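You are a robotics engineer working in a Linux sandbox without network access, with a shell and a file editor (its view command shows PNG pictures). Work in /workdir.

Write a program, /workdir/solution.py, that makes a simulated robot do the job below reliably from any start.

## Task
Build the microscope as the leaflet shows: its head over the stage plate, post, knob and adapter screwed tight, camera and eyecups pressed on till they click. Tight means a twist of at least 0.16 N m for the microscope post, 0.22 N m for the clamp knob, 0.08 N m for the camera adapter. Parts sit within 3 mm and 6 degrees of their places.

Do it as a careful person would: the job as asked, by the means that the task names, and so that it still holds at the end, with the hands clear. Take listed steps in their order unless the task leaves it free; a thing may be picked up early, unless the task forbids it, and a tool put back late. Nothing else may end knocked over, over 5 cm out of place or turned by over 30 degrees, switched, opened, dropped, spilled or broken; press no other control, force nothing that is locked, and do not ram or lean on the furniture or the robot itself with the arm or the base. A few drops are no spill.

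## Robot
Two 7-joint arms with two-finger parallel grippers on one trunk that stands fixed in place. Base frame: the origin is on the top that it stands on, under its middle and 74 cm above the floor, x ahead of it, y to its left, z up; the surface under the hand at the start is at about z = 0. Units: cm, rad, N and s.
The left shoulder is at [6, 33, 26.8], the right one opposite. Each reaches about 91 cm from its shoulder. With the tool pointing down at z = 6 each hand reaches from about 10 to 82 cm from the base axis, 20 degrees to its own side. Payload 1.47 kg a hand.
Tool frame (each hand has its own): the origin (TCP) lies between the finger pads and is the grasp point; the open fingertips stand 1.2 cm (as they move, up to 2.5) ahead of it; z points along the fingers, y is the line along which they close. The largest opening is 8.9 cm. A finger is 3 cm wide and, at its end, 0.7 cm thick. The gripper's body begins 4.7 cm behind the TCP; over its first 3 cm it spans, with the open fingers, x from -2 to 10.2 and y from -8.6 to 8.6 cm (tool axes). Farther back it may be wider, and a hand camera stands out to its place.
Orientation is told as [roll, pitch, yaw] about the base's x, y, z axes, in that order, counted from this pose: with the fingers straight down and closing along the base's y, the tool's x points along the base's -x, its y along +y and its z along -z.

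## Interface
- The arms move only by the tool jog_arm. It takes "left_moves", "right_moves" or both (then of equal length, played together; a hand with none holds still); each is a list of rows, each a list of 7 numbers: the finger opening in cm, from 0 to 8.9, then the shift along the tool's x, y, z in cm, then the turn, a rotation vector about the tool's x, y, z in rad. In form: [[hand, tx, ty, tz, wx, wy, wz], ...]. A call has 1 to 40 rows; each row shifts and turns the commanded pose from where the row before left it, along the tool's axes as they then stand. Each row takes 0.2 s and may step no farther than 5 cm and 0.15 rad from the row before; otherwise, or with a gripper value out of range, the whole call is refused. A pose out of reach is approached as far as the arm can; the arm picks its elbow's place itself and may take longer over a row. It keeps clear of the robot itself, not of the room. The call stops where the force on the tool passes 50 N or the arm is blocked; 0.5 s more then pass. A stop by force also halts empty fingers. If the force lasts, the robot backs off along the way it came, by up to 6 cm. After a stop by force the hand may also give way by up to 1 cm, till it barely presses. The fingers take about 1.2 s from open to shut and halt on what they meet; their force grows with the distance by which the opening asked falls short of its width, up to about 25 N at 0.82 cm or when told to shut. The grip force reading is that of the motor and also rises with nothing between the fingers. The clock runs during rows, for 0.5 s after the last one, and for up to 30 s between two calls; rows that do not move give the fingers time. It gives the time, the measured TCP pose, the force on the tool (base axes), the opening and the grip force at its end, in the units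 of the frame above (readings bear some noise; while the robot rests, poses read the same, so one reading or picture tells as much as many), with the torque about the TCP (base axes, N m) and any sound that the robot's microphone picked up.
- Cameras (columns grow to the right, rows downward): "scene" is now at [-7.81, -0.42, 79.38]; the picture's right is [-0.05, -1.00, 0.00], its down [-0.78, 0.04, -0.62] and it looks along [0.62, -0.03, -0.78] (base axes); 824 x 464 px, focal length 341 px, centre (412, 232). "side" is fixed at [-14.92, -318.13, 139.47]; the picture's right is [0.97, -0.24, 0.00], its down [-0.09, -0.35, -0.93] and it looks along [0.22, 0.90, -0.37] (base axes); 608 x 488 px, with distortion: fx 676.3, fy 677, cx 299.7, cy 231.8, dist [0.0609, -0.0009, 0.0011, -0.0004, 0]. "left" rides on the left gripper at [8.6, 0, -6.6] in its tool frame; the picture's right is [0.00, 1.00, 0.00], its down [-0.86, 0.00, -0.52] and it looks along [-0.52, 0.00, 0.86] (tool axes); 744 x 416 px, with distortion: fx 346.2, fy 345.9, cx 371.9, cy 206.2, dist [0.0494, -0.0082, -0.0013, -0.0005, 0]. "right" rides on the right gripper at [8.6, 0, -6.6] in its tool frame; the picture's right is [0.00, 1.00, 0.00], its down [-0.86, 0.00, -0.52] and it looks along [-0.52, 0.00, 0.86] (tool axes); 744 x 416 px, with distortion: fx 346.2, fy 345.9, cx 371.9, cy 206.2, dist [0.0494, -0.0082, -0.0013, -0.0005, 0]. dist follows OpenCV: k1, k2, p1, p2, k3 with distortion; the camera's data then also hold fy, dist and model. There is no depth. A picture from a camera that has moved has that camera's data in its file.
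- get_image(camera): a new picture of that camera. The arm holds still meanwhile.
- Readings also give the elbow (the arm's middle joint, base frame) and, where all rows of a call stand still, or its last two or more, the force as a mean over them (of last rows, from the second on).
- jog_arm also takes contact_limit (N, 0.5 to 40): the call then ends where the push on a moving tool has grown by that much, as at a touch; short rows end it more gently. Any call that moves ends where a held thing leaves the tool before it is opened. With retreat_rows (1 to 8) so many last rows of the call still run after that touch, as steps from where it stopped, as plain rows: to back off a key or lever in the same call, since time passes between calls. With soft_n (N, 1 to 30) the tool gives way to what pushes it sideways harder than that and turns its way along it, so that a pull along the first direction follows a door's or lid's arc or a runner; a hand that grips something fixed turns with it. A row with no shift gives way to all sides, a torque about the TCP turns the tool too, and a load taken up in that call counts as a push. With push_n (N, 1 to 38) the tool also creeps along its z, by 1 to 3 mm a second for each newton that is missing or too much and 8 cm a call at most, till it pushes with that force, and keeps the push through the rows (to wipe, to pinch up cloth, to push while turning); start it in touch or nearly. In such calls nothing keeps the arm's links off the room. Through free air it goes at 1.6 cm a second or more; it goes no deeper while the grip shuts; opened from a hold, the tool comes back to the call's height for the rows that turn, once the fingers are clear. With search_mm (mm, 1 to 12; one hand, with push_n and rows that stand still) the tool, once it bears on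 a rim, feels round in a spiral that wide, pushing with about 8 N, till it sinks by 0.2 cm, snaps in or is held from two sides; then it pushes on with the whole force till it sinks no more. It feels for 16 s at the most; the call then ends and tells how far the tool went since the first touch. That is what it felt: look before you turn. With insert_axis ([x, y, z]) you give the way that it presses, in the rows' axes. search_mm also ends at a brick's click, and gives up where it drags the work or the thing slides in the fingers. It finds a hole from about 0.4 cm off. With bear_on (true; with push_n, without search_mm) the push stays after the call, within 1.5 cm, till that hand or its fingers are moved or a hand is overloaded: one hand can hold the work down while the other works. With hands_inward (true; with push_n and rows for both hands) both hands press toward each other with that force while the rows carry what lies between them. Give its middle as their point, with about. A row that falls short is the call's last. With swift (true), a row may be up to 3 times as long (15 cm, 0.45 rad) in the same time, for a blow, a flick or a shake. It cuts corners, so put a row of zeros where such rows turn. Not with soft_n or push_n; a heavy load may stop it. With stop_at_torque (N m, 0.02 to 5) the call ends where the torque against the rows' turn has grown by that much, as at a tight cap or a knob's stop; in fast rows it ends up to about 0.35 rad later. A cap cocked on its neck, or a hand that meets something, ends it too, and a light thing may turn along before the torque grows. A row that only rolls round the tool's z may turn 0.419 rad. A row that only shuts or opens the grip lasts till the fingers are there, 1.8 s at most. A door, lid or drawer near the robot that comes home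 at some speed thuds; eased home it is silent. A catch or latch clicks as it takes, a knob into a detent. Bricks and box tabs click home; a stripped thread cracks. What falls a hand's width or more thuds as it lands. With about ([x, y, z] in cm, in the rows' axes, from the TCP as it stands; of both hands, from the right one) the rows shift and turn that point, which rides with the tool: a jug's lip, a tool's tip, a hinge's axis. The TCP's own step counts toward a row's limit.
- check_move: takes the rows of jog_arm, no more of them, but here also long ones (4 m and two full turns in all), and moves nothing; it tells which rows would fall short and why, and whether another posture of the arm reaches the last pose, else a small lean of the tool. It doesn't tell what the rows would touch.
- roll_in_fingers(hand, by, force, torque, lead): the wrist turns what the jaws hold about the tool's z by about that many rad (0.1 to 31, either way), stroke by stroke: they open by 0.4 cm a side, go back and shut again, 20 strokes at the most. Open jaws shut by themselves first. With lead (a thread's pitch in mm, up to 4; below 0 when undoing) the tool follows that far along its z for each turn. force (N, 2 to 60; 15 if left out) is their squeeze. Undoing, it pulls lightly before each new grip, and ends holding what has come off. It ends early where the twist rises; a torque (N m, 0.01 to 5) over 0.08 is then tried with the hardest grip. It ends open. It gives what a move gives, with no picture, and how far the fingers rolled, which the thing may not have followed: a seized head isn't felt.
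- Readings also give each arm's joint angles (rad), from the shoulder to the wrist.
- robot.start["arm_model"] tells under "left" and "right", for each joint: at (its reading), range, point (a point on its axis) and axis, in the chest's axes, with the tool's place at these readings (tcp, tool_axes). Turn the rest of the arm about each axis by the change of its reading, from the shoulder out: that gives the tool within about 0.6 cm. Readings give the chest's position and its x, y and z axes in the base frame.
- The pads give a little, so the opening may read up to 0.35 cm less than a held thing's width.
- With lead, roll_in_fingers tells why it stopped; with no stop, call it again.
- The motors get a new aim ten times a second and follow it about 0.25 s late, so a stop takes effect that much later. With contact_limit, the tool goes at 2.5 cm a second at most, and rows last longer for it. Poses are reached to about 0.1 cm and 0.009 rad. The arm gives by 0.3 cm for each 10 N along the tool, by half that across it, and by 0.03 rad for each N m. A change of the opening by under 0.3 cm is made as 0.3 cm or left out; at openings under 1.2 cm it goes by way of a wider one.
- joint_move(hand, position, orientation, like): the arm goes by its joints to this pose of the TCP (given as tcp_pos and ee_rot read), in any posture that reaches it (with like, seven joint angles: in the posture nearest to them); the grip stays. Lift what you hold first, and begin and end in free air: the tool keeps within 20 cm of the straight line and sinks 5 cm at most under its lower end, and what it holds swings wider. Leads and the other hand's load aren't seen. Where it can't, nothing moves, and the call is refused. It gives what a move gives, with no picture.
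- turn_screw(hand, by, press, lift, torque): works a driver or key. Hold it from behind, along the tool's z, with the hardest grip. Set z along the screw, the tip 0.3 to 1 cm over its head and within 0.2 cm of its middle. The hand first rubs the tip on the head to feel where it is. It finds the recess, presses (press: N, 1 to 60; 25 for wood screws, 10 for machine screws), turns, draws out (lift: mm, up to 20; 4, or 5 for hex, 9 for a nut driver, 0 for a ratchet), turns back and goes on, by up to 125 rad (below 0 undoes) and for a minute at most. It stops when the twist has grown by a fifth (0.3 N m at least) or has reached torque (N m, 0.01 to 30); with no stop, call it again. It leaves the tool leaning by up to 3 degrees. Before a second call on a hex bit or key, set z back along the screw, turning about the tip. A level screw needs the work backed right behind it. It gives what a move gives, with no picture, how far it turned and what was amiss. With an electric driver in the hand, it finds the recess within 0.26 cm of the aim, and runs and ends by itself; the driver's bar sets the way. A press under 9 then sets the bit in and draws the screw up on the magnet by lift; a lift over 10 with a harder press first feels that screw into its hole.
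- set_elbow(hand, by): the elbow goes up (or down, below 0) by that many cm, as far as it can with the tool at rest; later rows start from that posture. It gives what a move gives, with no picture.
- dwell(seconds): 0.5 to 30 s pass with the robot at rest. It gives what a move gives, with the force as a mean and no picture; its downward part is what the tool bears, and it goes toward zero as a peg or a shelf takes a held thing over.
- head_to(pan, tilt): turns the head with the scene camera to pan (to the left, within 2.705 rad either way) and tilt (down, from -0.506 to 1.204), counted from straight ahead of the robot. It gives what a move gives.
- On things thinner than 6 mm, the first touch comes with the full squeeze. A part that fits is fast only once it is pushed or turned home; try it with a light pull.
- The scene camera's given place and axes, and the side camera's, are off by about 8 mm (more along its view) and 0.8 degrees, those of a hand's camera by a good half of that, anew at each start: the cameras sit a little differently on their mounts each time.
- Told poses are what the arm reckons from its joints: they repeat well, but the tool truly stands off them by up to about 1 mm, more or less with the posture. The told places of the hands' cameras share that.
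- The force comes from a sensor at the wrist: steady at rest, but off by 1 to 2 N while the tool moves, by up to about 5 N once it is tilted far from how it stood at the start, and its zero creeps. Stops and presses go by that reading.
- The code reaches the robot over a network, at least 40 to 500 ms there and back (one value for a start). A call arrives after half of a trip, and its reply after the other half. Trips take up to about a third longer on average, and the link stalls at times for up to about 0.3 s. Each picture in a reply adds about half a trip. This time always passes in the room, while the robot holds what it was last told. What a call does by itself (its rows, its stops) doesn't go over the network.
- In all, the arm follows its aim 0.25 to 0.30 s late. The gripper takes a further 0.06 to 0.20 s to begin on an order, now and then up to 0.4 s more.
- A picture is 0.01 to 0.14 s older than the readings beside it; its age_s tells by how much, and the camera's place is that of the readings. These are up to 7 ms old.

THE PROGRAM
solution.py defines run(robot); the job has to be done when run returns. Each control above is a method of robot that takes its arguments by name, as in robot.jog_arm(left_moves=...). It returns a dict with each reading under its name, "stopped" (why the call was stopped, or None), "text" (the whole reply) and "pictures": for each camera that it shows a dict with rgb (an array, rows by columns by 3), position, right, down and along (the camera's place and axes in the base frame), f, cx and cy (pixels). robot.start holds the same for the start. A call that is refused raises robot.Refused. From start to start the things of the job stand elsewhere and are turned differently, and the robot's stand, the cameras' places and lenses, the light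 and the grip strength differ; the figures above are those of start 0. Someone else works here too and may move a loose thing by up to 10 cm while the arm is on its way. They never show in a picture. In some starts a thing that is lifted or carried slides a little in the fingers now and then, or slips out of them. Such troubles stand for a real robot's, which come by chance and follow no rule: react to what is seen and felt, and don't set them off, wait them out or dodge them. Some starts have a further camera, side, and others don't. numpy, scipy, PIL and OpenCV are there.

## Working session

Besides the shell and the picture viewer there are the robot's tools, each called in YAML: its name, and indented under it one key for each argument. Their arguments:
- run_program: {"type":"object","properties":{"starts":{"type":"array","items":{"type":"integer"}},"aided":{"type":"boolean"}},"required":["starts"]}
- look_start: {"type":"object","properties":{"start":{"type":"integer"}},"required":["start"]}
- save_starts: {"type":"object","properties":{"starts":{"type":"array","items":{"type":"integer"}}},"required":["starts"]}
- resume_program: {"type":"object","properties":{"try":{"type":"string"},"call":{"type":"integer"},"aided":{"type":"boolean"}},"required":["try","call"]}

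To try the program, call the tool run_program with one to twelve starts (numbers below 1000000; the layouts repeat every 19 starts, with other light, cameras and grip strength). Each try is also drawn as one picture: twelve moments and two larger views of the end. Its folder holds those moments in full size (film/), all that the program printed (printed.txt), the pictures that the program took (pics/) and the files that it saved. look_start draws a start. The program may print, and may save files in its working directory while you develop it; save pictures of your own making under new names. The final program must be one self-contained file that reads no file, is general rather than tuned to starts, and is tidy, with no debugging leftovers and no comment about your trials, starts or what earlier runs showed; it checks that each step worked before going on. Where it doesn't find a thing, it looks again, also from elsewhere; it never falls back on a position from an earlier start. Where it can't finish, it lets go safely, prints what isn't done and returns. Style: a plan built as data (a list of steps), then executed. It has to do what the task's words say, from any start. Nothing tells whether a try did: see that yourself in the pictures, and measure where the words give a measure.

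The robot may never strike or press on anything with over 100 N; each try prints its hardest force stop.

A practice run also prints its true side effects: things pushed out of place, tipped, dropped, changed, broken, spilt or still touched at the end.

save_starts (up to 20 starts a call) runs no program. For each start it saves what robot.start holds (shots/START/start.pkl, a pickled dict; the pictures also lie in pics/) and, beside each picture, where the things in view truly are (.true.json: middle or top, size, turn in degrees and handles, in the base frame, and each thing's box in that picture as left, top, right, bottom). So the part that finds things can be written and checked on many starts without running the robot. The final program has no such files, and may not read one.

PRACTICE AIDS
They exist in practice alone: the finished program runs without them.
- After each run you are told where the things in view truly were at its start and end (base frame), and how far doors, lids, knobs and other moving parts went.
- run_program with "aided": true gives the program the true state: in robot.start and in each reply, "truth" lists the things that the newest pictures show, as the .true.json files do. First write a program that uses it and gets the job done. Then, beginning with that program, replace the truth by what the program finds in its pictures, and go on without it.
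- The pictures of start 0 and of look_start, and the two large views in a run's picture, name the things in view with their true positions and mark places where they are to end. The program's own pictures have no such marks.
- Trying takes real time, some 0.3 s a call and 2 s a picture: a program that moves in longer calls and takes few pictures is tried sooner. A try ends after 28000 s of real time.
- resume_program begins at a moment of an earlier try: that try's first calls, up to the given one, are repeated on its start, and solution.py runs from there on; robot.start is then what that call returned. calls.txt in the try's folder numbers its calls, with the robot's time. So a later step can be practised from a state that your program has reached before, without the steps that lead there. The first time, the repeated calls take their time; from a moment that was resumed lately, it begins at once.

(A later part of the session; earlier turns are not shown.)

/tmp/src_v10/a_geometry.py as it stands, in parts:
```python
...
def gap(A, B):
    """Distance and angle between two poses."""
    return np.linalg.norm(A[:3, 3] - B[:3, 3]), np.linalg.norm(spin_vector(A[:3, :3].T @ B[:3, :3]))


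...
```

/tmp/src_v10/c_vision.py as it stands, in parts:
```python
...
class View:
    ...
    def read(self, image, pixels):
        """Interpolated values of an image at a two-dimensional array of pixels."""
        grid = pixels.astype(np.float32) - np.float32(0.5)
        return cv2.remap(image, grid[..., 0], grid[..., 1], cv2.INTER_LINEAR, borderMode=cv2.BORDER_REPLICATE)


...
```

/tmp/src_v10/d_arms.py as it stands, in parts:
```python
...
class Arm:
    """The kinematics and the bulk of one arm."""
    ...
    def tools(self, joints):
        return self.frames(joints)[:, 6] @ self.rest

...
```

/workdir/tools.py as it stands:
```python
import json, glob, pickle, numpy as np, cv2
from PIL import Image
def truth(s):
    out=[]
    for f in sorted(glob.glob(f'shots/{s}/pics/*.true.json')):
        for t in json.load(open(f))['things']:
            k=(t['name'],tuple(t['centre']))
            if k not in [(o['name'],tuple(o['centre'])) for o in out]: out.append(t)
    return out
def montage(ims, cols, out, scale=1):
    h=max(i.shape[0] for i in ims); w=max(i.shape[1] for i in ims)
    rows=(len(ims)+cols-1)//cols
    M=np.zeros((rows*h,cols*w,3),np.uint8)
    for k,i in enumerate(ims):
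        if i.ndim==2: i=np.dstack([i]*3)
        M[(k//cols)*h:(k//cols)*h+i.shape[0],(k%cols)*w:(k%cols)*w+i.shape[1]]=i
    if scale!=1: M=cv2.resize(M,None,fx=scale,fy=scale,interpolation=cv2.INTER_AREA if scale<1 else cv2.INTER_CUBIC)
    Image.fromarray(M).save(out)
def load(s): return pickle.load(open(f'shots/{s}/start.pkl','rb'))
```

```bash
cd /workdir && cat > /tmp/t.py <<'E'
exec(open('dev/env.py').read())
rows=[]
for f in sorted(glob.glob('runs/03[1-9]*/log.pkl')+glob.glob('runs/04*/log.pkl')):
    log=pickle.load(open(f,'rb')); last={}; prev=None
    if len(log)<200 or 'arm_model' not in log[0][2]: continue
    arms={s:Arm(log[0][2],s) for s in('left','right')}; R=[]
    for i,(n,a,r) in enumerate(log):
        if not isinstance(r,dict): prev=None; continue
        if n=='joint_move' and prev==('joint_move',a['hand']) and not r.get('stopped'):
            k=a['hand']+'_joint angles'; q0=np.array(last[k]); q=np.array(r[k])
            P=arms[a['hand']].tools(np.linspace(q0,q,9))
            R.append((f[5:17],i,np.abs(q-q0),np.linalg.norm(np.diff(P[:,:3,3],axis=0),axis=1).sum(),sum(gap(x,y)[1] for x,y in zip(P,P[1:])),r['t']-last['t'],last[a['hand']+'_gripper_force']>5))
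        last={**last,**r}; prev=(n,a.get('hand'))
    rows.append(R)
pickle.dump(rows,open('/tmp/rows.pkl','wb'))
for R in rows:
    if R[0][0].startswith('043_start135'):
        for x in sorted(R,key=lambda x:x[2].max()): 
            if x[2].max()>1.2 or x[6]: print(x[1],x[2],'len %.0f turn %.2f t %.1f'%x[3:6],x[6],'res %.2f'%(x[5]-x[2].max()/0.9))
E
python3 /tmp/t.py
```

```text
236 [0.01 0.02 0.01 0.2  0.01 0.22 0.  ] len 8 turn 0.00 t 1.0 True res 0.75
186 [0.05 0.34 0.02 0.01 0.64 0.11 0.69] len 16 turn 0.07 t 1.6 True res 0.83
52 [0.74 0.   0.   0.2  0.02 0.21 0.22] len 42 turn 0.52 t 1.6 True res 0.78
282 [0.67 0.09 0.04 0.22 0.11 0.38 1.55] len 30 turn 0.79 t 2.6 False res 0.88
334 [0.68 0.08 0.03 0.22 0.12 0.39 1.56] len 30 turn 0.79 t 2.5 False res 0.77
386 [0.68 0.09 0.03 0.22 0.12 0.39 1.56] len 29 turn 0.79 t 2.6 False res 0.87
256 [0.01 0.02 0.   0.04 0.12 0.11 1.58] len 4 turn 1.58 t 2.6 False res 0.84
72 [0.04 0.   0.04 0.   0.09 0.03 1.63] len 1 turn 1.57 t 3.4 False res 1.59
176 [0.33 0.32 0.33 0.32 0.02 0.29 1.63] len 3 turn 1.67 t 2.6 False res 0.79
104 [0.07 0.12 0.33 0.16 0.45 0.59 1.65] len 36 turn 2.48 t 2.9 True res 1.07
103 [0.07 0.11 0.34 0.16 0.45 0.59 1.65] len 25 turn 2.30 t 2.7 True res 0.87
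185 [0.06 0.48 0.32 0.36 0.43 0.36 1.94] len 26 turn 2.58 t 3.0 True res 0.84
21 [0.24 0.58 0.2  0.25 0.09 0.18 2.02] len 35 turn 1.53 t 3.1 False res 0.85
216 [0.64 0.01 0.02 0.54 0.35 0.12 2.14] len 54 turn 2.36 t 3.9 True res 1.52
5 [0.06 0.47 0.26 0.07 0.05 0.26 2.2 ] len 25 turn 1.93 t 3.3 False res 0.86
321 [0.01 0.12 0.01 0.1  0.14 0.01 2.39] len 5 turn 2.36 t 3.5 False res 0.84
34 [0.01 0.12 0.01 0.09 0.14 0.02 2.4 ] len 5 turn 2.37 t 3.5 False res 0.83
269 [0.1  0.13 0.1  0.11 0.15 0.   2.41] len 5 turn 2.37 t 3.5 False res 0.83
373 [0.1  0.12 0.11 0.1  0.15 0.01 2.41] len 5 turn 2.37 t 3.5 False res 0.83
```

```bash
cd /workdir && wc -l src/* && cat src/e_bench.py
```

```text
   210 src/a_geometry.py
    99 src/b_parts.py
   292 src/c_vision.py
   291 src/d_arms.py
   201 src/e_bench.py
   262 src/f_survey.py
   354 src/g_grips.py
    59 src/h_plan.py
   314 src/i_lookout.py
   437 src/j_job.py
  2519 total

# ---------------------------------------------------------------- the bench and ways across it

WALL_FROM_MAT = 58.0
TRAVEL_ROOM, LEAST_ROOM = 2.0, 1.05
SWIVEL = np.array([0.6, 0, -0.6, 0, 0, 0, 0])
DETOURS = tuple(product((2, 12), (-14, 14), (3, 14)))


class Bench:
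    """What is known to stand on the bench and around it, and where the hands can go."""

    def __init__(self, hands):
        self.hands, self.things, self.room, self.unseen = hands, [], [], []
        self.built = {}

    def set_room(self, mat):
        """The bench top, the head camera's mast, and the wall with its switch box to the left of the mat."""
        self.room = [block('white', (-30, 120), (-120, 120), (-20, 0)), block('black', (-25, 1), (-5, 5), (0, 90)),
                     block('white', (-110, 100), (WALL_FROM_MAT, 90), (0, 120), T=mat),
                     block('white', (-27, 25), (WALL_FROM_MAT - 5, 90), (36, 70), T=mat)]

    def all(self, kind):
        return [thing for thing in self.things if thing.kind == kind]

    def one(self, kind):
        return self.all(kind)[0]

    def loose(self, kind=None):
        parts = [thing for thing in self.things if thing.kind in GRIPS and not thing.built]
        return [part for part in parts if kind in (None, part.kind)]

    def seat_of(self, step):
        return self.built[step.host].T @ step.seat

    def riders(self, name):
        """A built part and all that sits on it."""
        return [self.built[name], *(thing for step in PLAN if isinstance(step, Step) and step.host == name
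                                    and step.name in self.built for thing in self.riders(step.name))]

    def other(self, hand):
        return self.hands[self.hands[0] is hand]

    def solids(self, but=()):
        loads = [hand.load for hand in self.hands]
        return [s for thing in self.things if thing not in but and thing not in loads for s in thing.solids()]

    def ground(self, xy):
        """The height of what a small thing would rest on at xy: the bench, the mat or the base."""
        points, height = np.concatenate([xy, np.zeros_like(xy[..., :1])], -1), 0.0
        for kind, half, top in (('mat', MAT_HALF, MAT_TOP), ('base', (11, 8.5), MAT_TOP + BASE_TOP)):
            for thing in self.all(kind):
                height = np.where((np.abs(apply(inverse(thing.T), points)[..., :2]) < half).all(-1), top, height)
        return height

    def gripper_room(self, tools, opening, but=(), extra=()):
        balls = gripper_balls(opening)
        solids = [*self.solids(but), *extra, *self.room, *self.unseen]
        return clearance(solids, carried(balls, tools), balls[:, 3])

    def load_room(self, kind, poses, but=()):
        balls = model_balls(kind)
        return clearance([*self.solids(but), *self.room, *self.unseen], carried(balls, poses), balls[:, 3])

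    def arm_room(self, hand, joints, extra=()):
        """How clear the links are of the room, of their own pedestal and of things, beyond a margin."""
        arm = hand.arm
        moving, bulk = arm.links > 0, arm.bulk(joints)
        solids = [*self.solids(), *self.room, *self.unseen, *extra]
        room = clearance(solids, bulk[:, moving], arm.balls[moving, 3], 6.0)
        pedestal = rod('white', arm.points[1] * (1, 1, 0), arm.points[1] + 4 * Z, 9.0)
        balls = gripper_balls(WIDE_OPEN)
        own = clearance([pedestal, *extra], carried(balls, arm.tools(joints)), balls[:, 3], 6.0)
        return np.minimum(room, own) - ARM_ROOM

    def mutual_room(self, hand, joints):
        """How clear this arm is of the other one, beyond a margin."""
        other, balls = self.other(hand), gripper_balls(WIDE_OPEN)
        balls = np.vstack([balls[balls[:, 3] >= 1], [(0, y, 0, 2.5) for y in (-4, 0, 4)]])
        mine, theirs = (np.concatenate([h.arm.bulk(q), carried(balls, h.arm.tools(q))], 1)
                        for h, q in ((hand, joints), (other, other.joints)))
        radii = np.r_[hand.arm.balls[:, 3], balls[:, 3]]
        gaps = np.linalg.norm(mine[:, :, None] - theirs[0], axis=-1) - radii[:, None] - radii
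        return gaps.min((1, 2)) - 3.0

    def travel_room(self, hand, joints):
        """For each posture: how clear the arm is of the other one, and how clear its links, gripper and load are."""
        tools = hand.arm.tools(joints)
        rooms = [self.mutual_room(hand, joints), self.arm_room(hand, joints) + 1, self.gripper_room(tools, hand.width)]
        if hand.load:
            rooms.append(self.load_room(hand.load.kind, tools @ inverse(hand.grip)))
        return np.transpose(rooms)

    def route(self, hand, goal, room, gain, detours=()):
        """Postures through which the joints can go straight to the posture `goal` with so much room.

        Where an end is tight, that room must grow by `gain` for each cm away from it.
        """
        start, arm = hand.joints, hand.arm
        ends = np.array([start, goal])
        tools = arm.tools(ends)
        lifts = [(0, 0, 8), (0, 0, 16), (-6, 0, 14), (-10, 0, 24), (0, 0, 26), *detours]
        raised, reached = arm.solve(np.array([shifted(T, lift) for T in tools for lift in lifts]),
                                    np.repeat(ends, len(lifts), 0))
        high = [[share * start[0] + (1 - share) * goal[0], -0.1, 0, 1.7, 0, 1.5, roll]
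                for share in (0, 0.5, 1) for roll in (start[6], goal[6])]
        nodes = np.vstack([ends, raised[reached], high])
        end_room = np.minimum(self.travel_room(hand, ends) - 0.3, room)
        cost = np.linalg.norm((nodes[:, None] - nodes) * (1.5, 1.5, 1, 1.2, 0.6, 0.6, 0.3), axis=-1) + 0.3
        passed = set()

        def passable(i, j):
            count = 3 + int(np.abs((nodes[j] - nodes[i]) * (2, 2, 1, 1.5, 1, 1, 0.5)).sum() / 0.06)
            postures = np.linspace(nodes[i], nodes[j], count)
            away = np.linalg.norm(arm.tools(postures)[:, None, :3, 3] - tools[:, :3, 3], axis=-1)
            wanted = np.minimum((end_room + gain * np.maximum(away[..., None] - 1, 0)).min(1), room)
            return (self.travel_room(hand, postures) >= wanted).all()

        while True:
            lengths, previous = shortest_path(np.where(np.isfinite(cost), cost, 0), indices=0, return_predecessors=True)
            if not np.isfinite(lengths[1]):
                return None
            path = [1]
            while path[0]:
                path.insert(0, previous[path[0]])
            for i, j in zip(path, path[1:]):
                if (i, j) not in passed and not passable(i, j):
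                    cost[i, j] = cost[j, i] = np.inf
                    break
                passed.add((i, j))
            else:
                return nodes[path]

    def travel(self, hand, goal):
        """Takes a hand to the posture `goal`; False, with no move, where there is no way."""
        if self.mutual_room(hand, goal)[0] < 0:
            return False
        wishes = ((TRAVEL_ROOM, 0.25), (TRAVEL_ROOM, 0.03), (LEAST_ROOM, 0.03), (LEAST_ROOM, 0.03, DETOURS))
        routes = (self.route(hand, goal, *wish) for wish in wishes)
        route = next((route for route in routes if route is not None), None)
        if route is None:
            return False
        for a, b in zip(route, route[1:]):
            hops = math.ceil(np.abs((b - a) * (1, 1, 1, 1, 0.8, 0.8, 0.3)).max() / 0.9 - 0.02)
            for posture in np.linspace(a, b, hops + 1)[1:]:
                hand.swing_to(posture)
        return True

    def postures(self, hand, tools, seeds=None):
        """Joint angles for each tool pose and how awkward they are; inf where the arm can't take the pose.

        Without seeds, the elbow leans inward where that gives a cramped arm more room.
        """
        q, reached = hand.arm.solve(tools, seeds)
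        room = self.arm_room(hand, q, self.other(hand).berth)
        cost = (ramp(room, 3, 0) + 2 * ramp(q[:, 3], 1.1, 0.55) + 3 * ramp(np.abs(q[:, 5]), 0.6, 0.15)
                + 2 * ramp(np.abs(q[:, [4, 6]]), 2.3, 3.0).sum(1) + 0.3 * np.abs(q[:, 4]) + 0.1 * np.abs(q[:, 6]))
        cost = np.where(reached & (room > 0), cost, np.inf)
        cramped = np.flatnonzero(reached & (room < 1.0) & (q[:, 0] < 0.5))
        if seeds is None and len(cramped):
            leaning, other_cost = self.postures(hand, tools[cramped], q[cramped] + SWIVEL)
            better = other_cost < cost[cramped]
            q[cramped[better]], cost[cramped[better]] = leaning[better], other_cost[better]
        return q, cost

    def go_to_any(self, hand, tools, costs=0.0):
        """Takes a hand to the handiest of several tool poses; returns its index, or None if none can be reached."""
        tools = np.asarray(tools)
        joints, cost = self.postures(hand, tools)
        room = self.travel_room(hand, joints).min(1)
        cost = cost + costs + 0.25 * np.abs(joints - hand.joints).sum(1) + 8 * ramp(room, TRAVEL_ROOM, LEAST_ROOM)
        cost[room < LEAST_ROOM] = np.inf
        for index in np.argsort(cost)[:6]:
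            if np.isfinite(cost[index]) and self.travel(hand, joints[index]):
                return index
        return None

    def park(self, hand):
        """Takes a hand up and as far out to its own side as there is room."""
        side = min(42.0, self.one('mat').T[1, 3] + 38) if hand.outward > 0 else 50.0
        places = np.array([(33, side, 42), (38, side - 4, 46), (30, side - 9, 48), (30, 29, 48), (30, 24, 48)])
        tools = [pose(place * (1, hand.outward, 1), spin(Z * yaw) @ TOOL_DOWN)
                 for place in places for yaw in np.arange(8) * PI / 4]
        if self.go_to_any(hand, tools, np.repeat([0, 2, 4, 6, 8], 8)) is None:
            raise NoWay(f'the {hand.side} hand finds no way aside')
        hand.berth = hand.arm.berth(hand.joints)

    def give_way_to(self, hand):
        """Parks the other hand; if this one hinders that, it is parked first."""
        try:
            self.park(self.other(hand))
        except NoWay:
            self.park(hand)
            self.park(self.other(hand))


def vantage(target, distance, heading, dip):
    """The tool pose from which the hand's camera looks at a target along a heading, dipped below the level."""
    along = spin(Z * heading) @ spin(Y * dip) @ X
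    right = spin(Z * heading) @ Y
    return pose(target - distance * along, np.c_[right, np.cross(along, right), along]) @ inverse(CAMERA_MOUNT)
```

```bash
cd /workdir && cat src/d_arms.py
```

```text
# ---------------------------------------------------------------- arms and hands

CAMERA_MOUNT = pose((8.6, 0, -6.6), np.array([[0, 1, 0], [-0.8556, 0, -0.5176], [-0.5176, 0, 0.8556]]).T)
WIDE_OPEN = 8.9
ARM_ROOM = 1.0


class Trouble(Exception):
    """A move or a check did not come out as it should."""


class NoWay(Trouble):
    """A hand can't get where it should."""


class Lost(Trouble):
    """A part is nowhere to be seen, or lies where no hand can take it."""


def fingertip(opening):
    """How far the fingertips stand ahead of the TCP; they swing on links 5.5 cm long."""
    return math.sqrt(5.5 ** 2 - (opening / 2 - 0.893) ** 2) - 3.0


def finger_solids(opening):
    """What the fingers hide from their own camera, in the tool's frame."""
    tip, half = fingertip(opening), opening / 2
    return [block('black', (-1.55, 1.55), sorted((s * (half - 0.03), s * (half + thick))), (tip - back, tip - front))
            for s in (-1, 1) for thick, front, back in ((0.75, -0.05, 1.3), (1.35, 1.2, 3.6), (3.0, 3.6, 7.0))]


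def gripper_balls(opening):
    """Rows of x, y, z and radius that fill the gripper, in the tool's frame."""
    tip, half = fingertip(opening), opening / 2
    balls = [(9.1, 0, -7.9, 2.0), (6.6, 0, -10.1, 0.8), (5, 0, -11.2, 0.8), (0, 0, -6.7, 2.1), (0, 0, -17, 4.0)]
    for s in (-1, 1):
        balls += [(x, s * (half + 0.33), tip - back, 0.33)
                  for x in np.linspace(-1.2, 1.2, 5) for back in (0.3, 0.9, 1.5, 2.2, 2.9, 3.5)]
        balls += [(x, s * (half + 0.7), tip - back, 0.6) for x in (-0.8, 0, 0.8) for back in (1.8, 2.7, 3.6)]
        balls += [(x, s * (half + 1.1), tip - back, 0.9) for x in (-0.7, 0.7) for back in (4.4, 5.8)]
        balls += [(0, s * (half + out), tip - back, 1.0) for out, back in ((2.1, 5.4), (3.1, 6.3), (4.2, 7.1))]
        balls += [(x, s * y, -5.4, 0.85) for x in (-1.2, 1.2) for y in (0.7, 2.3, 4.0)]
        balls += [(0, s * 3, -6.8, 2.2), (0, s * 2.2, -10, 3.1), (0, s * 1.5, -13.5, 3.8), (0, s * 4.2, -16.8, 1.3),
                  (-4.3, s * 0.9, -9.7, 2.3)]
    return np.array(balls)


@cache
def model_balls(kind):
    """Small balls on a model's rims and along its solids."""
    balls = []
    for s in MODELS[kind]:
        radius = min(0.4, s.half.min())
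        if radius > 0.05:
            ring = s.outline(radius)[::3 if s.corner else 1]
            for z in np.linspace(-1, 1, 2 + int(s.half[2])) * (s.half[2] - radius):
                balls.append(np.c_[apply(s.T, np.c_[ring, np.full(len(ring), z)]), np.full(len(ring), radius)])
    return np.vstack(balls)


def carried(balls, poses):
    """The balls' middles for each of the poses."""
    return balls[:, :3] @ poses[:, :3, :3].transpose(0, 2, 1) + poses[:, None, :3, 3]


def clearance(solids, points, radii, enough=3.0):
    """For each row of balls, the smallest gap to any solid, or `enough` if that is less."""
    gaps = np.full(len(points), enough)
    low, high = (points - radii[:, None]).min(1), (points + radii[:, None]).max(1)
    for solid in solids:
        middle, reach = solid.T[:3, 3], np.abs(solid.T[:3, :3]) @ solid.half
        rows = np.maximum(low - middle - reach, middle - reach - high).max(1) < np.maximum(gaps, 0)
        if rows.any():
            gaps[rows] = np.minimum(gaps[rows], (solid.distance(points[rows]) - radii).min(1))
    return gaps


class Arm:
    """The kinematics and the bulk of one arm."""

    def __init__(self, start, side):
        model = start['arm_model'][side]
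        chest = pose(start['chest position'], np.array(start['chest axes']).T)
        self.at, self.limits = np.array(model['at']), np.array(model['range'])
        self.points, self.axes = apply(chest, model['point']), unit(np.array(model['axis']) @ chest[:3, :3].T)
        self.rest = chest @ pose(model['tcp'], np.array(model['tool_axes']).T)
        self.cross = np.array([np.cross(axis, np.eye(3)).T for axis in self.axes])
        P, A, down = self.points, self.axes, self.rest[:3, 2]
        upper, fore = unit(P[2] - P[1]), A[4] * np.sign(A[4] @ (P[4] - P[3]))
        shoulder_in, elbow_in, wrist_in = A[[1, 3, 5]] * (1 if side == 'right' else -1)
        housing = [P[1] + 7.6 * shoulder_in + s * 1.9 * np.cross(A[1], upper) for s in (-1, 1)]
        # Each stretch of the arm: its link, its two ends and its radius.
        stretches = [(0, P[1] - 22 * Z, P[1], 6.3), (1, P[1] + 3 * shoulder_in, P[1], 5.8),
                     *((1, edge - 2 * upper, edge + 12 * upper, 4.0) for edge in housing),
                     (1, P[1] + 4 * shoulder_in + 12 * upper, P[1] + 12.5 * upper, 5.5),
                     (2, P[1] + 15 * upper, P[1] + 22 * upper, 5.3),
                     (2, P[3] + 2.5 * elbow_in, P[3] - 6 * elbow_in, 5.5),
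                     (3, P[4] - 33 * fore - 5 * elbow_in, P[4] - 26 * fore, 5.5),
                     (3, P[4] - 26 * fore, P[4] - 14 * fore, 4.8),
                     (4, P[4] - 13 * fore, P[4] - 6 * fore - 5.5 * wrist_in, 4.4),
                     (4, P[4] - 6 * wrist_in, P[4] + wrist_in, 4.4), (5, P[4], P[6] - 9.7 * down, 4.5),
                     (5, P[6] - 11 * down, P[6] - 4 * down, 4.3)]
        balls = [(link, *middle, radius) for link, a, b, radius in stretches
                 for middle in np.linspace(a, b, 1 + math.ceil(1.3 * np.linalg.norm(b - a) / radius))]
        self.links, self.balls = np.array(balls)[:, 0].astype(int), np.array(balls)[:, 1:]

    def frames(self, joints):
        """How each link has moved from its pose at the start, for each row of joint angles."""
        turn = (np.atleast_2d(joints) - self.at)[..., None, None]
        own = np.tile(np.eye(4), (len(turn), 7, 1, 1))
        own[..., :3, :3] += np.sin(turn) * self.cross + (1 - np.cos(turn)) * (self.cross @ self.cross)
        own[..., :3, 3] = self.points - np.einsum('nkij,kj->nki', own[..., :3, :3], self.points)
        for k in range(1, 7):
            own[:, k] = own[:, k - 1] @ own[:, k]
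        return own

    def tools(self, joints):
        return self.frames(joints)[:, 6] @ self.rest

    def bulk(self, joints):
        frames = self.frames(joints)[:, self.links]
        return np.einsum('nmij,mj->nmi', frames[..., :3, :3], self.balls[:, :3]) + frames[..., :3, 3]

    def berth(self, joints):
        """A few thick rods around the arm and its gripper in a posture."""
        frames, shoulder = self.frames(joints)[0], self.points[1]
        elbow, wrist = apply(frames[2], self.points[3]), apply(frames[4], self.points[4])
        tool = frames[6] @ self.rest
        return [rod('white', shoulder * (1, 1, 0), shoulder + 14 * Z, 14.5), rod('white', shoulder, elbow, 11.0),
                rod('white', elbow, wrist, 11.0), rod('white', apply(tool, -30 * Z), apply(tool, 5 * Z), 13.0)]

    def solve(self, tools, seeds=None):
        """Joint angles with the elbow up for each tool pose, and whether they reach it."""
        if seeds is None:
            wrist = tools[:, :3, 3] - 22 * tools[:, :3, 2] - self.points[1]
            joints = np.tile([0, 0.3, 0, 1.6, 0, 1.2, 0], (len(tools), 1))
            joints[:, 0] = np.arctan2(wrist[:, 1], wrist[:, 0]) * np.sign(self.axes[0, 2])
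            now = self.tools(joints)[:, :3, :3]
            twist = now.transpose(0, 2, 1) @ tools[:, :3, :3]
            roll = np.arctan2(twist[:, 1, 0] - twist[:, 0, 1], twist[:, 0, 0] + twist[:, 1, 1])
            joints[:, 6] = roll * np.sign(self.axes[6] @ self.rest[:3, 2])
        else:
            joints = np.array(np.broadcast_to(seeds, (len(tools), 7)))
        error, busy = np.zeros(len(tools)), np.arange(len(tools))
        for _ in range(30):
            frames = self.frames(joints[busy])
            now = frames[:, 6] @ self.rest
            axes = np.einsum('nkij,kj->nki', frames[..., :3, :3], self.axes)
            points = np.einsum('nkij,kj->nki', frames[..., :3, :3], self.points) + frames[..., :3, 3]
            jacobian = np.concatenate([np.cross(axes, now[:, None, :3, 3] - points) / 20, axes], 2)
            jacobian[:, 2] = 0
            miss = np.c_[(tools[busy, :3, 3] - now[:, :3, 3]) / 20,
                         spin_vector(tools[busy, :3, :3] @ now[:, :3, :3].transpose(0, 2, 1))]
            normal = jacobian.transpose(0, 2, 1) @ jacobian + 1e-3 * np.eye(6)
            step = (jacobian @ np.linalg.solve(normal, miss[..., None]))[..., 0]
            joints[busy] += step / np.maximum(1, np.abs(step).max(1, keepdims=True) / 0.5)
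            joints[busy, 3] = np.clip(joints[busy, 3], 0.55, 2.9)
            error[busy] = np.linalg.norm(miss, axis=1)
            busy = busy[error[busy] > 2e-4]
            if not len(busy):
                break
        if seeds is None:
            joints[:, [4, 6]] = wrapped(joints[:, [4, 6]])
        within = ((joints > self.limits[:, 0] + 0.08) & (joints < self.limits[:, 1] - 0.08)).all(1)
        return joints, within & (error < 2e-3)


class Hand:
    """One arm's gripper and camera.

    `readings` is shared by both hands and holds the robot's latest reply; `bias` shifts what this arm reckons so that
    it agrees with the other arm; `berth` is the room that the arm takes up when it is parked.
    """

    def __init__(self, robot, side, readings):
        self.robot, self.side, self.readings = robot, side, readings
        self.arm = Arm(robot.start, side)
        self.outward = 1 if side == 'left' else -1
        self.mount, self.white = np.eye(4), np.full(3, 180.0)
        self.bias, self.correction = np.zeros(3), np.eye(4)
        self.opening, self.loose_opening = WIDE_OPEN, WIDE_OPEN
        self.load, self.grip, self.load_width, self.least_width = None, None, 0.0, 0.0
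        self.sounds, self.berth = '', []

    def reading(self, name):
        return np.array(self.readings[f'{self.side}_{name}'], float)

    @property
    def joints(self):
        return self.reading('joint angles')

    @property
    def width(self):
        return float(np.clip(self.reading('grip_width'), 0, WIDE_OPEN))

    @property
    def heard_click(self):
        return 'snap' in self.sounds or 'click' in self.sounds

    @property
    def told(self):
        return pose(self.reading('tcp_pos'), Rotation.from_euler('xyz', self.reading('ee_rot')).as_matrix() @ TOOL_DOWN)

    @property
    def T(self):
        """The tool's pose in the frame that this hand's camera measures in."""
        return self.correction @ self.told

    def call(self, control, **arguments):
        try:
            reply = getattr(self.robot, control)(**arguments)
        except self.robot.Refused as refusal:
            raise NoWay(f'{control} was refused: {refusal}') from refusal
        self.readings.update(reply)
        self.sounds += str(reply.get('heard', ''))
        return reply

    def check_load(self):
        """Shut fingers tell a loss by their width; with a gentle hold, the robot's word is needed."""
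        gently_held_and_gone = self.opening > 0 and 'left the tool' in (self.readings['stopped'] or '')
        if self.load and (self.width < self.least_width or gently_held_and_gone):
            raise Trouble(f'the {self.load.kind} has slipped')

    def look(self):
        picture = self.call('get_image', camera=self.side)['pictures'][self.side]
        view = View(picture, self.mount, self.white, self.bias)
        view.tool = view.told @ inverse(CAMERA_MOUNT)
        view.screens = [s.moved(view.tool) for s in finger_solids(self.width)]
        self.correction = view.tool @ inverse(self.told)
        return view

    def rows(self, way, stride=2.5, here=None):
        """The rows of jog_arm that take the tool straight through the poses of `way`."""
        rows, here = [], self.T if here is None else here
        for goal in way:
            distance, angle = gap(here, goal)
            count = max(1, math.ceil(max(distance / stride, angle / min(0.12, 0.1 * stride))))
            stops = [between(here, goal, k / count) for k in range(count + 1)]
            for a, b in zip(stops, stops[1:]):
                step = inverse(a) @ b
                rows.append([self.opening, *map(float, step[:3, 3]), *map(float, spin_vector(step[:3, :3]))])
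            here = goal
        return rows

    def jog(self, rows, **options):
        """Plays rows; returns why they were stopped, or None."""
        for first in range(0, len(rows), 40):
            stopped = self.call('jog_arm', **{f'{self.side}_moves': rows[first:first + 40]}, **options)['stopped']
            self.check_load()
            if stopped:
                return stopped
        return None

    def move(self, *way, stride=2.5, **options):
        return self.jog(self.rows(way, stride), **options)

    def still(self, count=1):
        return [[self.opening, 0, 0, 0, 0, 0, 0]] * count

    def press(self, direction, force, rows=3, **options):
        """Creeps along a direction of the base frame until the tool pushes with the force."""
        return self.jog(self.still(rows), push_n=force, insert_axis=(self.T[:3, :3].T @ direction).tolist(), **options)

    def rub(self, force, radius):
        """Pushes down while the tool spirals out and in again, giving way to what holds it from the side."""
        way = [shifted(self.T, spin(Z * k * PI / 6) @ X * radius * math.sin(k * PI / 36)) for k in range(1, 37)]
        self.move(*way, push_n=force, insert_axis=(self.T[:3, :3].T @ -Z).tolist(), soft_n=2)

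    def set_opening(self, opening):
        if abs(opening - self.opening) > 0.05:
            self.opening = float(opening)
            self.jog(self.still())

    def swing_to(self, joints, splits=3):
        """Goes by the joints to a posture; a swing that is refused is made in two halves."""
        tool = self.arm.tools(joints)[0]
        angles = Rotation.from_matrix(tool[:3, :3] @ TOOL_DOWN).as_euler('xyz')
        self.correction = pose(self.bias)
        try:
            stopped = self.call('joint_move', hand=self.side, position=tool[:3, 3].tolist(),
                                orientation=angles.tolist(), like=[float(q) for q in joints])['stopped']
        except NoWay:
            if not splits:
                raise
            for posture in ((self.joints + joints) / 2, joints):
                self.swing_to(posture, splits - 1)
            return
        self.check_load()
        if stopped:
            raise Trouble(stopped)
```

```bash
cd /workdir && cat src/j_job.py
```

```text
# ---------------------------------------------------------------- doing the job

EXTRA_TORQUE = 0.1
OFF_LINE = 0.14
PUSHING_WIDTH = 2.2
TIGHT = 'rose to the torque asked for'


class Job:
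    """Carries the parts and joins them."""

    def __init__(self, robot):
        readings = dict(robot.start)
        self.hands = [Hand(robot, side, readings) for side in ('left', 'right')]
        self.bench = Bench(self.hands)
        self.lookout = Lookout(self.bench)
        self.joining = None  # the hand that has begun to join a part and has not finished

    # ---- carrying

    def come_near(self, hand, thing, T, grip, width, lead):
        """Takes a hand to where its straight way to a part's pose T begins; returns the variant of T that it chose."""
        poses = alike(thing.kind, T)
        [result] = access(self.bench, [hand], poses @ grip, width, lead, [thing])
        joints = result.shut_joints if hand.load else result.open_joints
        cost = result.cost + 0.1 * np.abs(joints - hand.joints).sum(1)
        for index in np.argsort(cost)[:4]:
            if np.isfinite(cost[index]):
                hand.loose_opening = result.opening[index]
                if not hand.load:
                    hand.set_opening(hand.loose_opening)
                if self.bench.travel(hand, joints[index]):
                    return poses[index]
        raise NoWay(f'the {hand.side} hand finds no way with the {thing.kind}')

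    def grasp(self, hand, thing, grip, views):
        """Grips a part that the views show, unless it has been moved meanwhile."""
        thing.T = self.come_near(hand, thing, thing.T, grip.T, grip.width, way_out(thing))
        view = hand.look()
        if thing.doubted and self.lookout.is_gone(thing, view):
            raise Trouble(f'the {thing.kind} is not where it was')
        self.lookout.refit(thing, [view, view, *views[-1:]])
        tool = thing.T @ grip.T
        if not hand.move(backed(tool, 3.5), stride=1.0, contact_limit=6):
            hand.move(tool, stride=0.5, contact_limit=6)
        miss = (inverse(tool) @ hand.T)[:3, 3]
        note('descent', (hand.readings['stopped'] or '')[:20], miss, hand.reading('wrist_force'))
        if np.linalg.norm(miss) < 0.5 and not (thing.doubted and self.lookout.is_gone(thing, hand.look())):
            give = GIVE.get(thing.kind, 0)
            hand.set_opening(grip.width - give if give else 0)
            note('width', hand.width, grip.width, hand.reading('wrist_force'), hand.reading('gripper_force'))
            if hand.width < 0.3 or hand.reading('gripper_force') < 0.9:
                thing.missed.append(thing.T)
            elif -0.6 - give < hand.width - grip.width < 0.6:
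                hand.load, hand.grip, thing.missed = thing, grip.closed.T @ pose(miss * (1, 0, 1)), []
                hand.load_width, hand.least_width = grip.width, hand.width - 0.6 - give
                return
        self.back_off(hand)
        raise Trouble(f'the fingers missed the {thing.kind}')

    def lift(self, hand):
        """Lifts the gripped part clear; tells whether it came."""
        stopped = hand.move(shifted(hand.T, way_out(hand.load)), stride=0.8, contact_limit=12)
        note('lifted', stopped, hand.width, hand.reading('wrist_force'))
        if not stopped:
            hand.load.sunk = hand.load.rolled = 0.0
        return not stopped

    def check_hold(self, hand):
        """Looks at how the part sits between the fingers; returns the view."""
        view = hand.look()
        if not self.lookout.refit_load(hand, view) and hand.load.doubted:
            raise Trouble(f'the {hand.load.kind} is not seen between the fingers')
        return view

    def back_off(self, hand):
        hand.set_opening(hand.loose_opening)
        hand.move(backed(hand.T, APPROACH), stride=1.2)

    def release(self, hand, sunk=0.0):
        thing, hand.load = hand.load, None
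        thing.T, thing.sunk = hand.T @ inverse(hand.grip), sunk
        self.back_off(hand)

    def put_down(self, hand, T):
        thing = hand.load
        T = self.come_near(hand, thing, T, hand.grip, hand.load_width, LIFT * Z)
        self.lookout.refit_load(hand, hand.look())
        if not hand.move(shifted(T, 0.6 * Z) @ hand.grip, stride=1.0, contact_limit=4):
            hand.move(shifted(T, -0.3 * Z) @ hand.grip, stride=0.1, contact_limit=2.5)
        hand.press(-Z, 1.5)
        note('put down', (hand.T @ inverse(hand.grip) - T)[:3, 3], hand.reading('wrist_force'))
        self.release(hand)
        thing.T = T
        thing.stops.append(T)

    def set_aside(self, hand):
        """Puts the held part down at the handiest free place."""
        thing, taking = hand.load, np.array([[0 if other is hand else np.inf for other in self.hands]])
        thing.T = hand.T @ inverse(hand.grip)
        for leg in legs_aside(self.bench, thing, [Grip(hand.grip, hand.load_width, 0)], taking):
            with suppress(NoWay):
                return self.put_down(hand, leg.T)
        raise NoWay(f'there is no place for the {thing.kind}')

    # ---- joining

    def lower(self, hand, step, goal):
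        """Lets the held part down along the axis of its seat until it bears; tells whether it has gone in."""
        def height():
            return (inverse(goal) @ hand.T @ inverse(hand.grip))[2, 3] - step.catch

        def astray():
            return np.linalg.norm((inverse(goal) @ hand.T @ inverse(hand.grip))[:2, 3])

        axis, near = goal[:3, 2], np.clip((step.depth - step.catch) / 2, 0.25, 0.45)
        hand.move(shifted(goal, axis * (step.depth + 0.4)) @ hand.grip, stride=0.5, contact_limit=4)
        rep('above', hand, goal)
        for _ in range(2):
            deep = shifted(hand.T, -axis * (height() + step.catch))
            hand.move(deep, stride=0.2 if step.depth < 5 else 0.5, contact_limit=4, soft_n=1.5)
            for _ in range(4):
                before = height()
                hand.press(-axis, 3)
                rep('press', hand, goal)
                if not near <= height() < before - 0.05:
                    break
            if step.depth < 0.5:  # too shallow to feel whether the part bears on the rim
                hand.rub(3, 0.25)
                rep('rub', hand, goal)
                return height() < 0.6
            if height() < near:
                return height() > -1.0
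            before = height()
            sank = 'sank' in (hand.press(-axis, 8, search_mm=4) or '') or height() < before - 0.5
            rep('search', hand, goal)
            down = height() < near + 0.4 * sank
            if astray() > 0.4 and not hand.heard_click:  # it may have slid down the outside, tipping in the fingers
                self.lookout.refit_load(hand, hand.look())
                rep('looked', hand, goal)
                if astray() > 0.8:
                    break
            if down or hand.heard_click:
                return True
            if not sank:
                break
        return False

    def roll(self, hand, step, thing, by):
        """Turns a part on its thread; tells whether it has come tight."""
        torque = (step.torque + EXTRA_TORQUE) * (1 if by > 0 else 2)
        reply = hand.call('roll_in_fingers', hand=hand.side, by=by, force=25, torque=torque,
                          lead=math.copysign(10 * step.pitch, by))
        thing.rolled += reply.get('fingers rolled', 0)
        note('roll', by, thing.rolled, reply['stopped'], hand.sounds)
        return TIGHT in (reply['stopped'] or '')

    def screw(self, hand, step, thing):
        """Turns a part until it is tight, and tells whether it is; one that binds too early is undone again."""
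        due = 2 * PI * step.catch / step.pitch
        tight = any(self.roll(hand, step, thing, 31) for _ in range(3 + int(due / 15)))
        if tight and thing.rolled < 0.75 * due:
            self.roll(hand, step, thing, -min(31, abs(thing.rolled) + 2))
            return False
        return tight

    def click(self, hand, axis):
        """Presses harder and harder until a click is heard or the fingers slide; tells whether it has clicked."""
        start = hand.T
        for force in (10, 14, 17, 20, 24, 30):
            if hand.heard_click or (start - hand.T)[:3, 3] @ axis > 1.0:
                break
            hand.press(-axis, force, 5)
            note('push', force, hand.reading('wrist_force'), hand.sounds)
        return hand.heard_click

    def push_on_top(self, hand, thing):
        """Presses a part that stands in its seat with the fingertips on its top; tells whether it has clicked."""
        axis, top = thing.T[:3, 2], apply(thing.T, hull_points(thing.kind)[:, 2].max() * Z)
        hand.set_opening(PUSHING_WIDTH)
        tip = (-1.5 * np.clip(5 * axis @ hand.T[:3, 0], -1, 1), 0, fingertip(PUSHING_WIDTH))
        touching = shifted(hand.T, top - apply(hand.T, tip))
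        clicked = False
        if not hand.move(shifted(touching, 1.2 * axis), stride=1.0, contact_limit=4):
            hand.move(shifted(touching, -0.5 * axis), stride=0.2, contact_limit=4)
            clicked = self.click(hand, axis)
        hand.move(shifted(touching, 2 * axis), backed(shifted(touching, 2 * axis), 4), stride=1.2)
        return clicked

    def fasten(self, hand, step, stuck):
        """Makes the part in the seat fast as the step asks, and lets go of it; it is `stuck` if it has borne a pull."""
        thing, seat = hand.load, self.bench.seat_of(step)
        if step.join == 'screw':
            fast = self.screw(hand, step, thing)
        else:
            fast = step.join == 'set' or stuck or self.click(hand, seat[:3, 2])
        self.release(hand, step.depth)
        if not fast and step.join == 'click':
            thing.T = seat @ pose(step.catch * Z)
            fast = self.push_on_top(hand, thing)
        if not fast:
            raise Trouble(f'the {step.name} has not come fast')
        self.joining = None

    def insert(self, hand, step, T):
        """Brings the held part over the pose T in its seat and lets it down into it."""
        bench, thing, lead = self.bench, hand.load, T[:3, 2] * (step.depth + 1.5)
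        T = self.come_near(hand, thing, T, hand.grip, hand.load_width, T[:3, 2] * step.lead)
        variant = inverse(bench.seat_of(step)) @ T
        self.check_hold(hand)
        hand.move(shifted(T, lead) @ hand.grip, stride=0.8, contact_limit=4)
        checkpoint(self, step.name + ' hover')
        for _ in range(2):
            view = self.check_hold(hand)
            askew = angle_between(hand.grip[:3, 2], -Z) > 0.08 or np.linalg.norm(hand.grip[:2, 3]) > 0.22
            if askew and step.join == 'screw':
                raise Trouble(f'the {step.name} is held askew')
            goal = self.lookout.sight_seat(step, view, Thing(thing.kind, view.tool @ inverse(hand.grip))) @ variant
            hand.sounds, self.joining = '', hand
            if self.lower(hand, step, goal):
                return
            rise = (shifted(goal, lead) @ hand.grip - hand.T)[:3, 3] @ goal[:3, 2]
            if hand.move(shifted(hand.T, rise * goal[:3, 2]), stride=0.5, contact_limit=12):
                return
        raise Trouble(f'the {step.name} does not go in')

    # ---- a whole step

    def free(self, hand):
        """Frees a hand after a trouble: it sets its part aside, or looks for it if it has lost it."""
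        thing = hand.load
        if thing is None:
            return
        hand.load, hand.opening = None, 0.0
        hand.jog(hand.still(8))
        if hand.width > 0.3:
            hand.load, hand.least_width = thing, 0.3
            self.set_aside(hand)
        else:
            thing.T, thing.sunk, thing.dropped = hand.T @ inverse(hand.grip), 0.0, True
            hand.move(shifted(hand.T, 4 * Z), stride=1.0, contact_limit=8)
            hand.set_opening(WIDE_OPEN)
            self.lookout.find_again(thing, hand)

    def recover(self, step):
        """Frees both hands and, if a joint has failed, looks at how far the microscope has given way."""
        bench = self.bench
        for hand in self.hands:
            self.free(hand)
        hand, self.joining = self.joining, None
        if hand:
            was = bench.seat_of(step)
            bench.give_way_to(hand)
            self.lookout.review(hand, bench.built[step.host])
            for thing in bench.loose(step.kind):
                if thing.sunk:
                    thing.T = bench.seat_of(step) @ inverse(was) @ thing.T

    def carry(self, step, leg, views):
        """Takes a part along one leg of its way."""
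        hand, thing = leg.hand, leg.thing
        self.bench.give_way_to(hand)
        self.grasp(hand, thing, leg.grip, views)
        hand.sounds = ''
        stuck = not self.lift(hand)
        if stuck and not (leg.in_seat and thing.sunk):
            self.release(hand, thing.sunk)
            raise Trouble(f'the {thing.kind} does not come free')
        if not stuck:
            self.check_hold(hand)
            if not leg.in_seat:
                return self.put_down(hand, leg.T)
            self.insert(hand, step, leg.T)
        self.fasten(hand, step, stuck)

    def bring(self, step):
        """Brings a part into its seat, leg by leg, and makes it fast there; returns the last leg."""
        bench, examined, troubles = self.bench, {}, []
        things = bench.loose(step.kind)
        for _ in range(30):
            try:
                self.recover(step)
                things = [thing for thing in things if thing.sunk] or things
                goal = bench.seat_of(step)
                leg = next_leg(bench, things, goal, goal[:3, 2] * step.lead, step.join == 'screw')
                note('leg', leg.thing.kind, leg.cost, *((leg.hand.side, (GRIPS[leg.thing.kind] + [leg.grip]).index(leg.grip), leg.grip.cost, leg.T[:3, 3], leg.in_seat) if leg.hand else ()))
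                if leg.cost == np.inf:
                    unsure = [thing for thing in things if all(thing is not seen for _, seen in examined)]
                    if not unsure:
                        raise Lost('the fingers find no way to it')
                    leg = Leg(np.inf, unsure[0], min(self.hands, key=lambda h: -h.outward * unsure[0].T[1, 3]))
                if (leg.hand, leg.thing) not in examined:
                    examined[leg.hand, leg.thing] = self.lookout.examine(leg.hand, leg.thing)
                    continue
                views, examined = examined[leg.hand, leg.thing], {}
                leg.thing.failed.append((leg.hand, leg.grip))
                self.carry(step, leg, views)
                leg.thing.failed.pop()
                if leg.T is goal:
                    return leg
                things = [leg.thing] if leg.thing in things and leg.cost > 0 else things
            except Trouble as trouble:
                note('TROUBLE', trouble, self.hands[0].readings['stopped'], [hand.sounds for hand in self.hands])
                examined, troubles = {}, [*troubles, trouble]
                if sum(isinstance(earlier, Lost) for earlier in troubles) == 3:
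                    break
        raise troubles[-1] if troubles else Trouble('it needs too many new grips')

    def confirm(self, step, hand, thing):
        """Looks at a part that has been let go in its seat; if it sits right, it joins the microscope."""
        bench = self.bench
        strength, shift, turn = self.lookout.seat_error(step, thing, self.lookout.review(hand, thing))
        if strength < SEEN:
            return False
        thing.T = bench.seat_of(step)
        if step.join == 'set':
            thing.T = thing.T @ pose(shift, spin(turn))
            if np.linalg.norm(shift) > 0.28 or abs(turn[2]) > 0.07 or np.linalg.norm(turn) > 0.09:
                return False
        thing.built, bench.built[step.name] = True, thing
        return True

    def install(self, step):
        for _ in range(4):
            leg = self.bring(step)
            if self.confirm(step, leg.hand, leg.thing):
                return
            note('TROUBLE not seated')
        raise Trouble('it does not sit right')

    # ---- setting built parts straight

    @contextmanager
    def holding(self, things, axial=False):
        """Has the handiest hand hold one of some built parts, and let go of it afterwards."""
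        for attempts_left in reversed(range(5)):
            leg = leg_to_hold(self.bench, things, axial)
            if leg.cost == np.inf:
                raise NoWay(f'the fingers find no way to the {leg.thing.kind}')
            hand, thing, place = leg.hand, leg.thing, leg.thing.T
            note('hold', thing.kind, leg.cost, hand.side, GRIPS[thing.kind].index(leg.grip))
            try:
                self.bench.give_way_to(hand)
                self.grasp(hand, thing, leg.grip, [])
                break
            except Trouble:
                note('TROUBLE', __import__('sys').exception())
                thing.failed.append((hand, leg.grip))
                if not attempts_left:
                    raise
            finally:
                thing.T, hand.load = place, None
        try:
            yield hand
        finally:
            self.back_off(hand)

    @contextmanager
    def slackened(self, step):
        """Undoes the screw of a step a little, if there is one, and tightens it again afterwards."""
        screws = [self.bench.built[step.name]] if step else []
        for thing in screws:
            with self.holding(screws, axial=True) as hand:
                self.roll(hand, step, thing, -1.0)
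        try:
            yield
        finally:
            for thing in screws:
                with self.holding(screws, axial=True) as hand:
                    if not self.screw(hand, step, thing):
                        raise Trouble(f'the {step.name} has not come fast again')

    def straighten(self, step):
        bench, part = self.bench, self.bench.built[step.part]
        for attempts_left in reversed(range(4)):
            offset = apply(inverse(bench.built['base'].T) @ part.T, step.mark)[1]
            note('offset', step.name, offset)
            if abs(offset) < OFF_LINE * (1 if attempts_left else 2):
                return
            if attempts_left:
                swing_by = part.T @ turned(-Z * offset / step.mark[0]) @ inverse(part.T)
                with self.slackened(step.clamp), self.holding([bench.built[name] for name in step.handles]) as hand:
                    hand.move(swing_by @ hand.T, stride=0.1, contact_limit=8)
                    note('swung', hand.readings['stopped'], hand.reading('wrist_force'))
                    for thing in bench.riders(step.part):
                        thing.T = swing_by @ thing.T
                bench.give_way_to(hand)
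                self.lookout.review(hand, part)
        raise Trouble(f'the {step.part} does not come straight')

    # ---- the plan's steps and its end

    def attempt(self, step):
        """Carries out a step of the plan; tells whether it has been done."""
        try:
            (self.install if isinstance(step, Step) else self.straighten)(step)
        except Trouble as trouble:
            print(f'{step.name}: {trouble}.')
            return False
        return True

    def let_go(self, hand):
        """Sets a held part aside or, failing that, lowers it onto whatever is under it."""
        with suppress(Trouble):
            self.set_aside(hand)
        if hand.load:
            hand.load = None
            hand.move(shifted(hand.T, -hand.T[2, 3] * Z), stride=0.5, contact_limit=3)
            self.back_off(hand)

    def finish(self):
        """Lets go of what is still held, and takes both hands clear."""
        for hand in sorted(self.hands, key=lambda hand: hand.load is None):
            try:
                if hand.load:
                    self.let_go(hand)
                if self.bench.things:
                    self.bench.park(hand)
            except Trouble as trouble:
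                print(f'The {hand.side} hand is not clear: {trouble}.')


def run(robot):
    job, undone = Job(robot), list(PLAN)
    try:
        job.lookout.survey(robot.start['pictures']['scene'])
        for step in PLAN:
            checkpoint(job, step.name)
            if job.attempt(step):
                undone.remove(step)
            elif isinstance(step, Step):
                break
    except Trouble as trouble:
        print(f'Stopped: {trouble}.')
    finally:
        job.finish()
        print(f'Not done: {", ".join(step.name for step in undone)}.' if undone else 'The microscope is built.')
```

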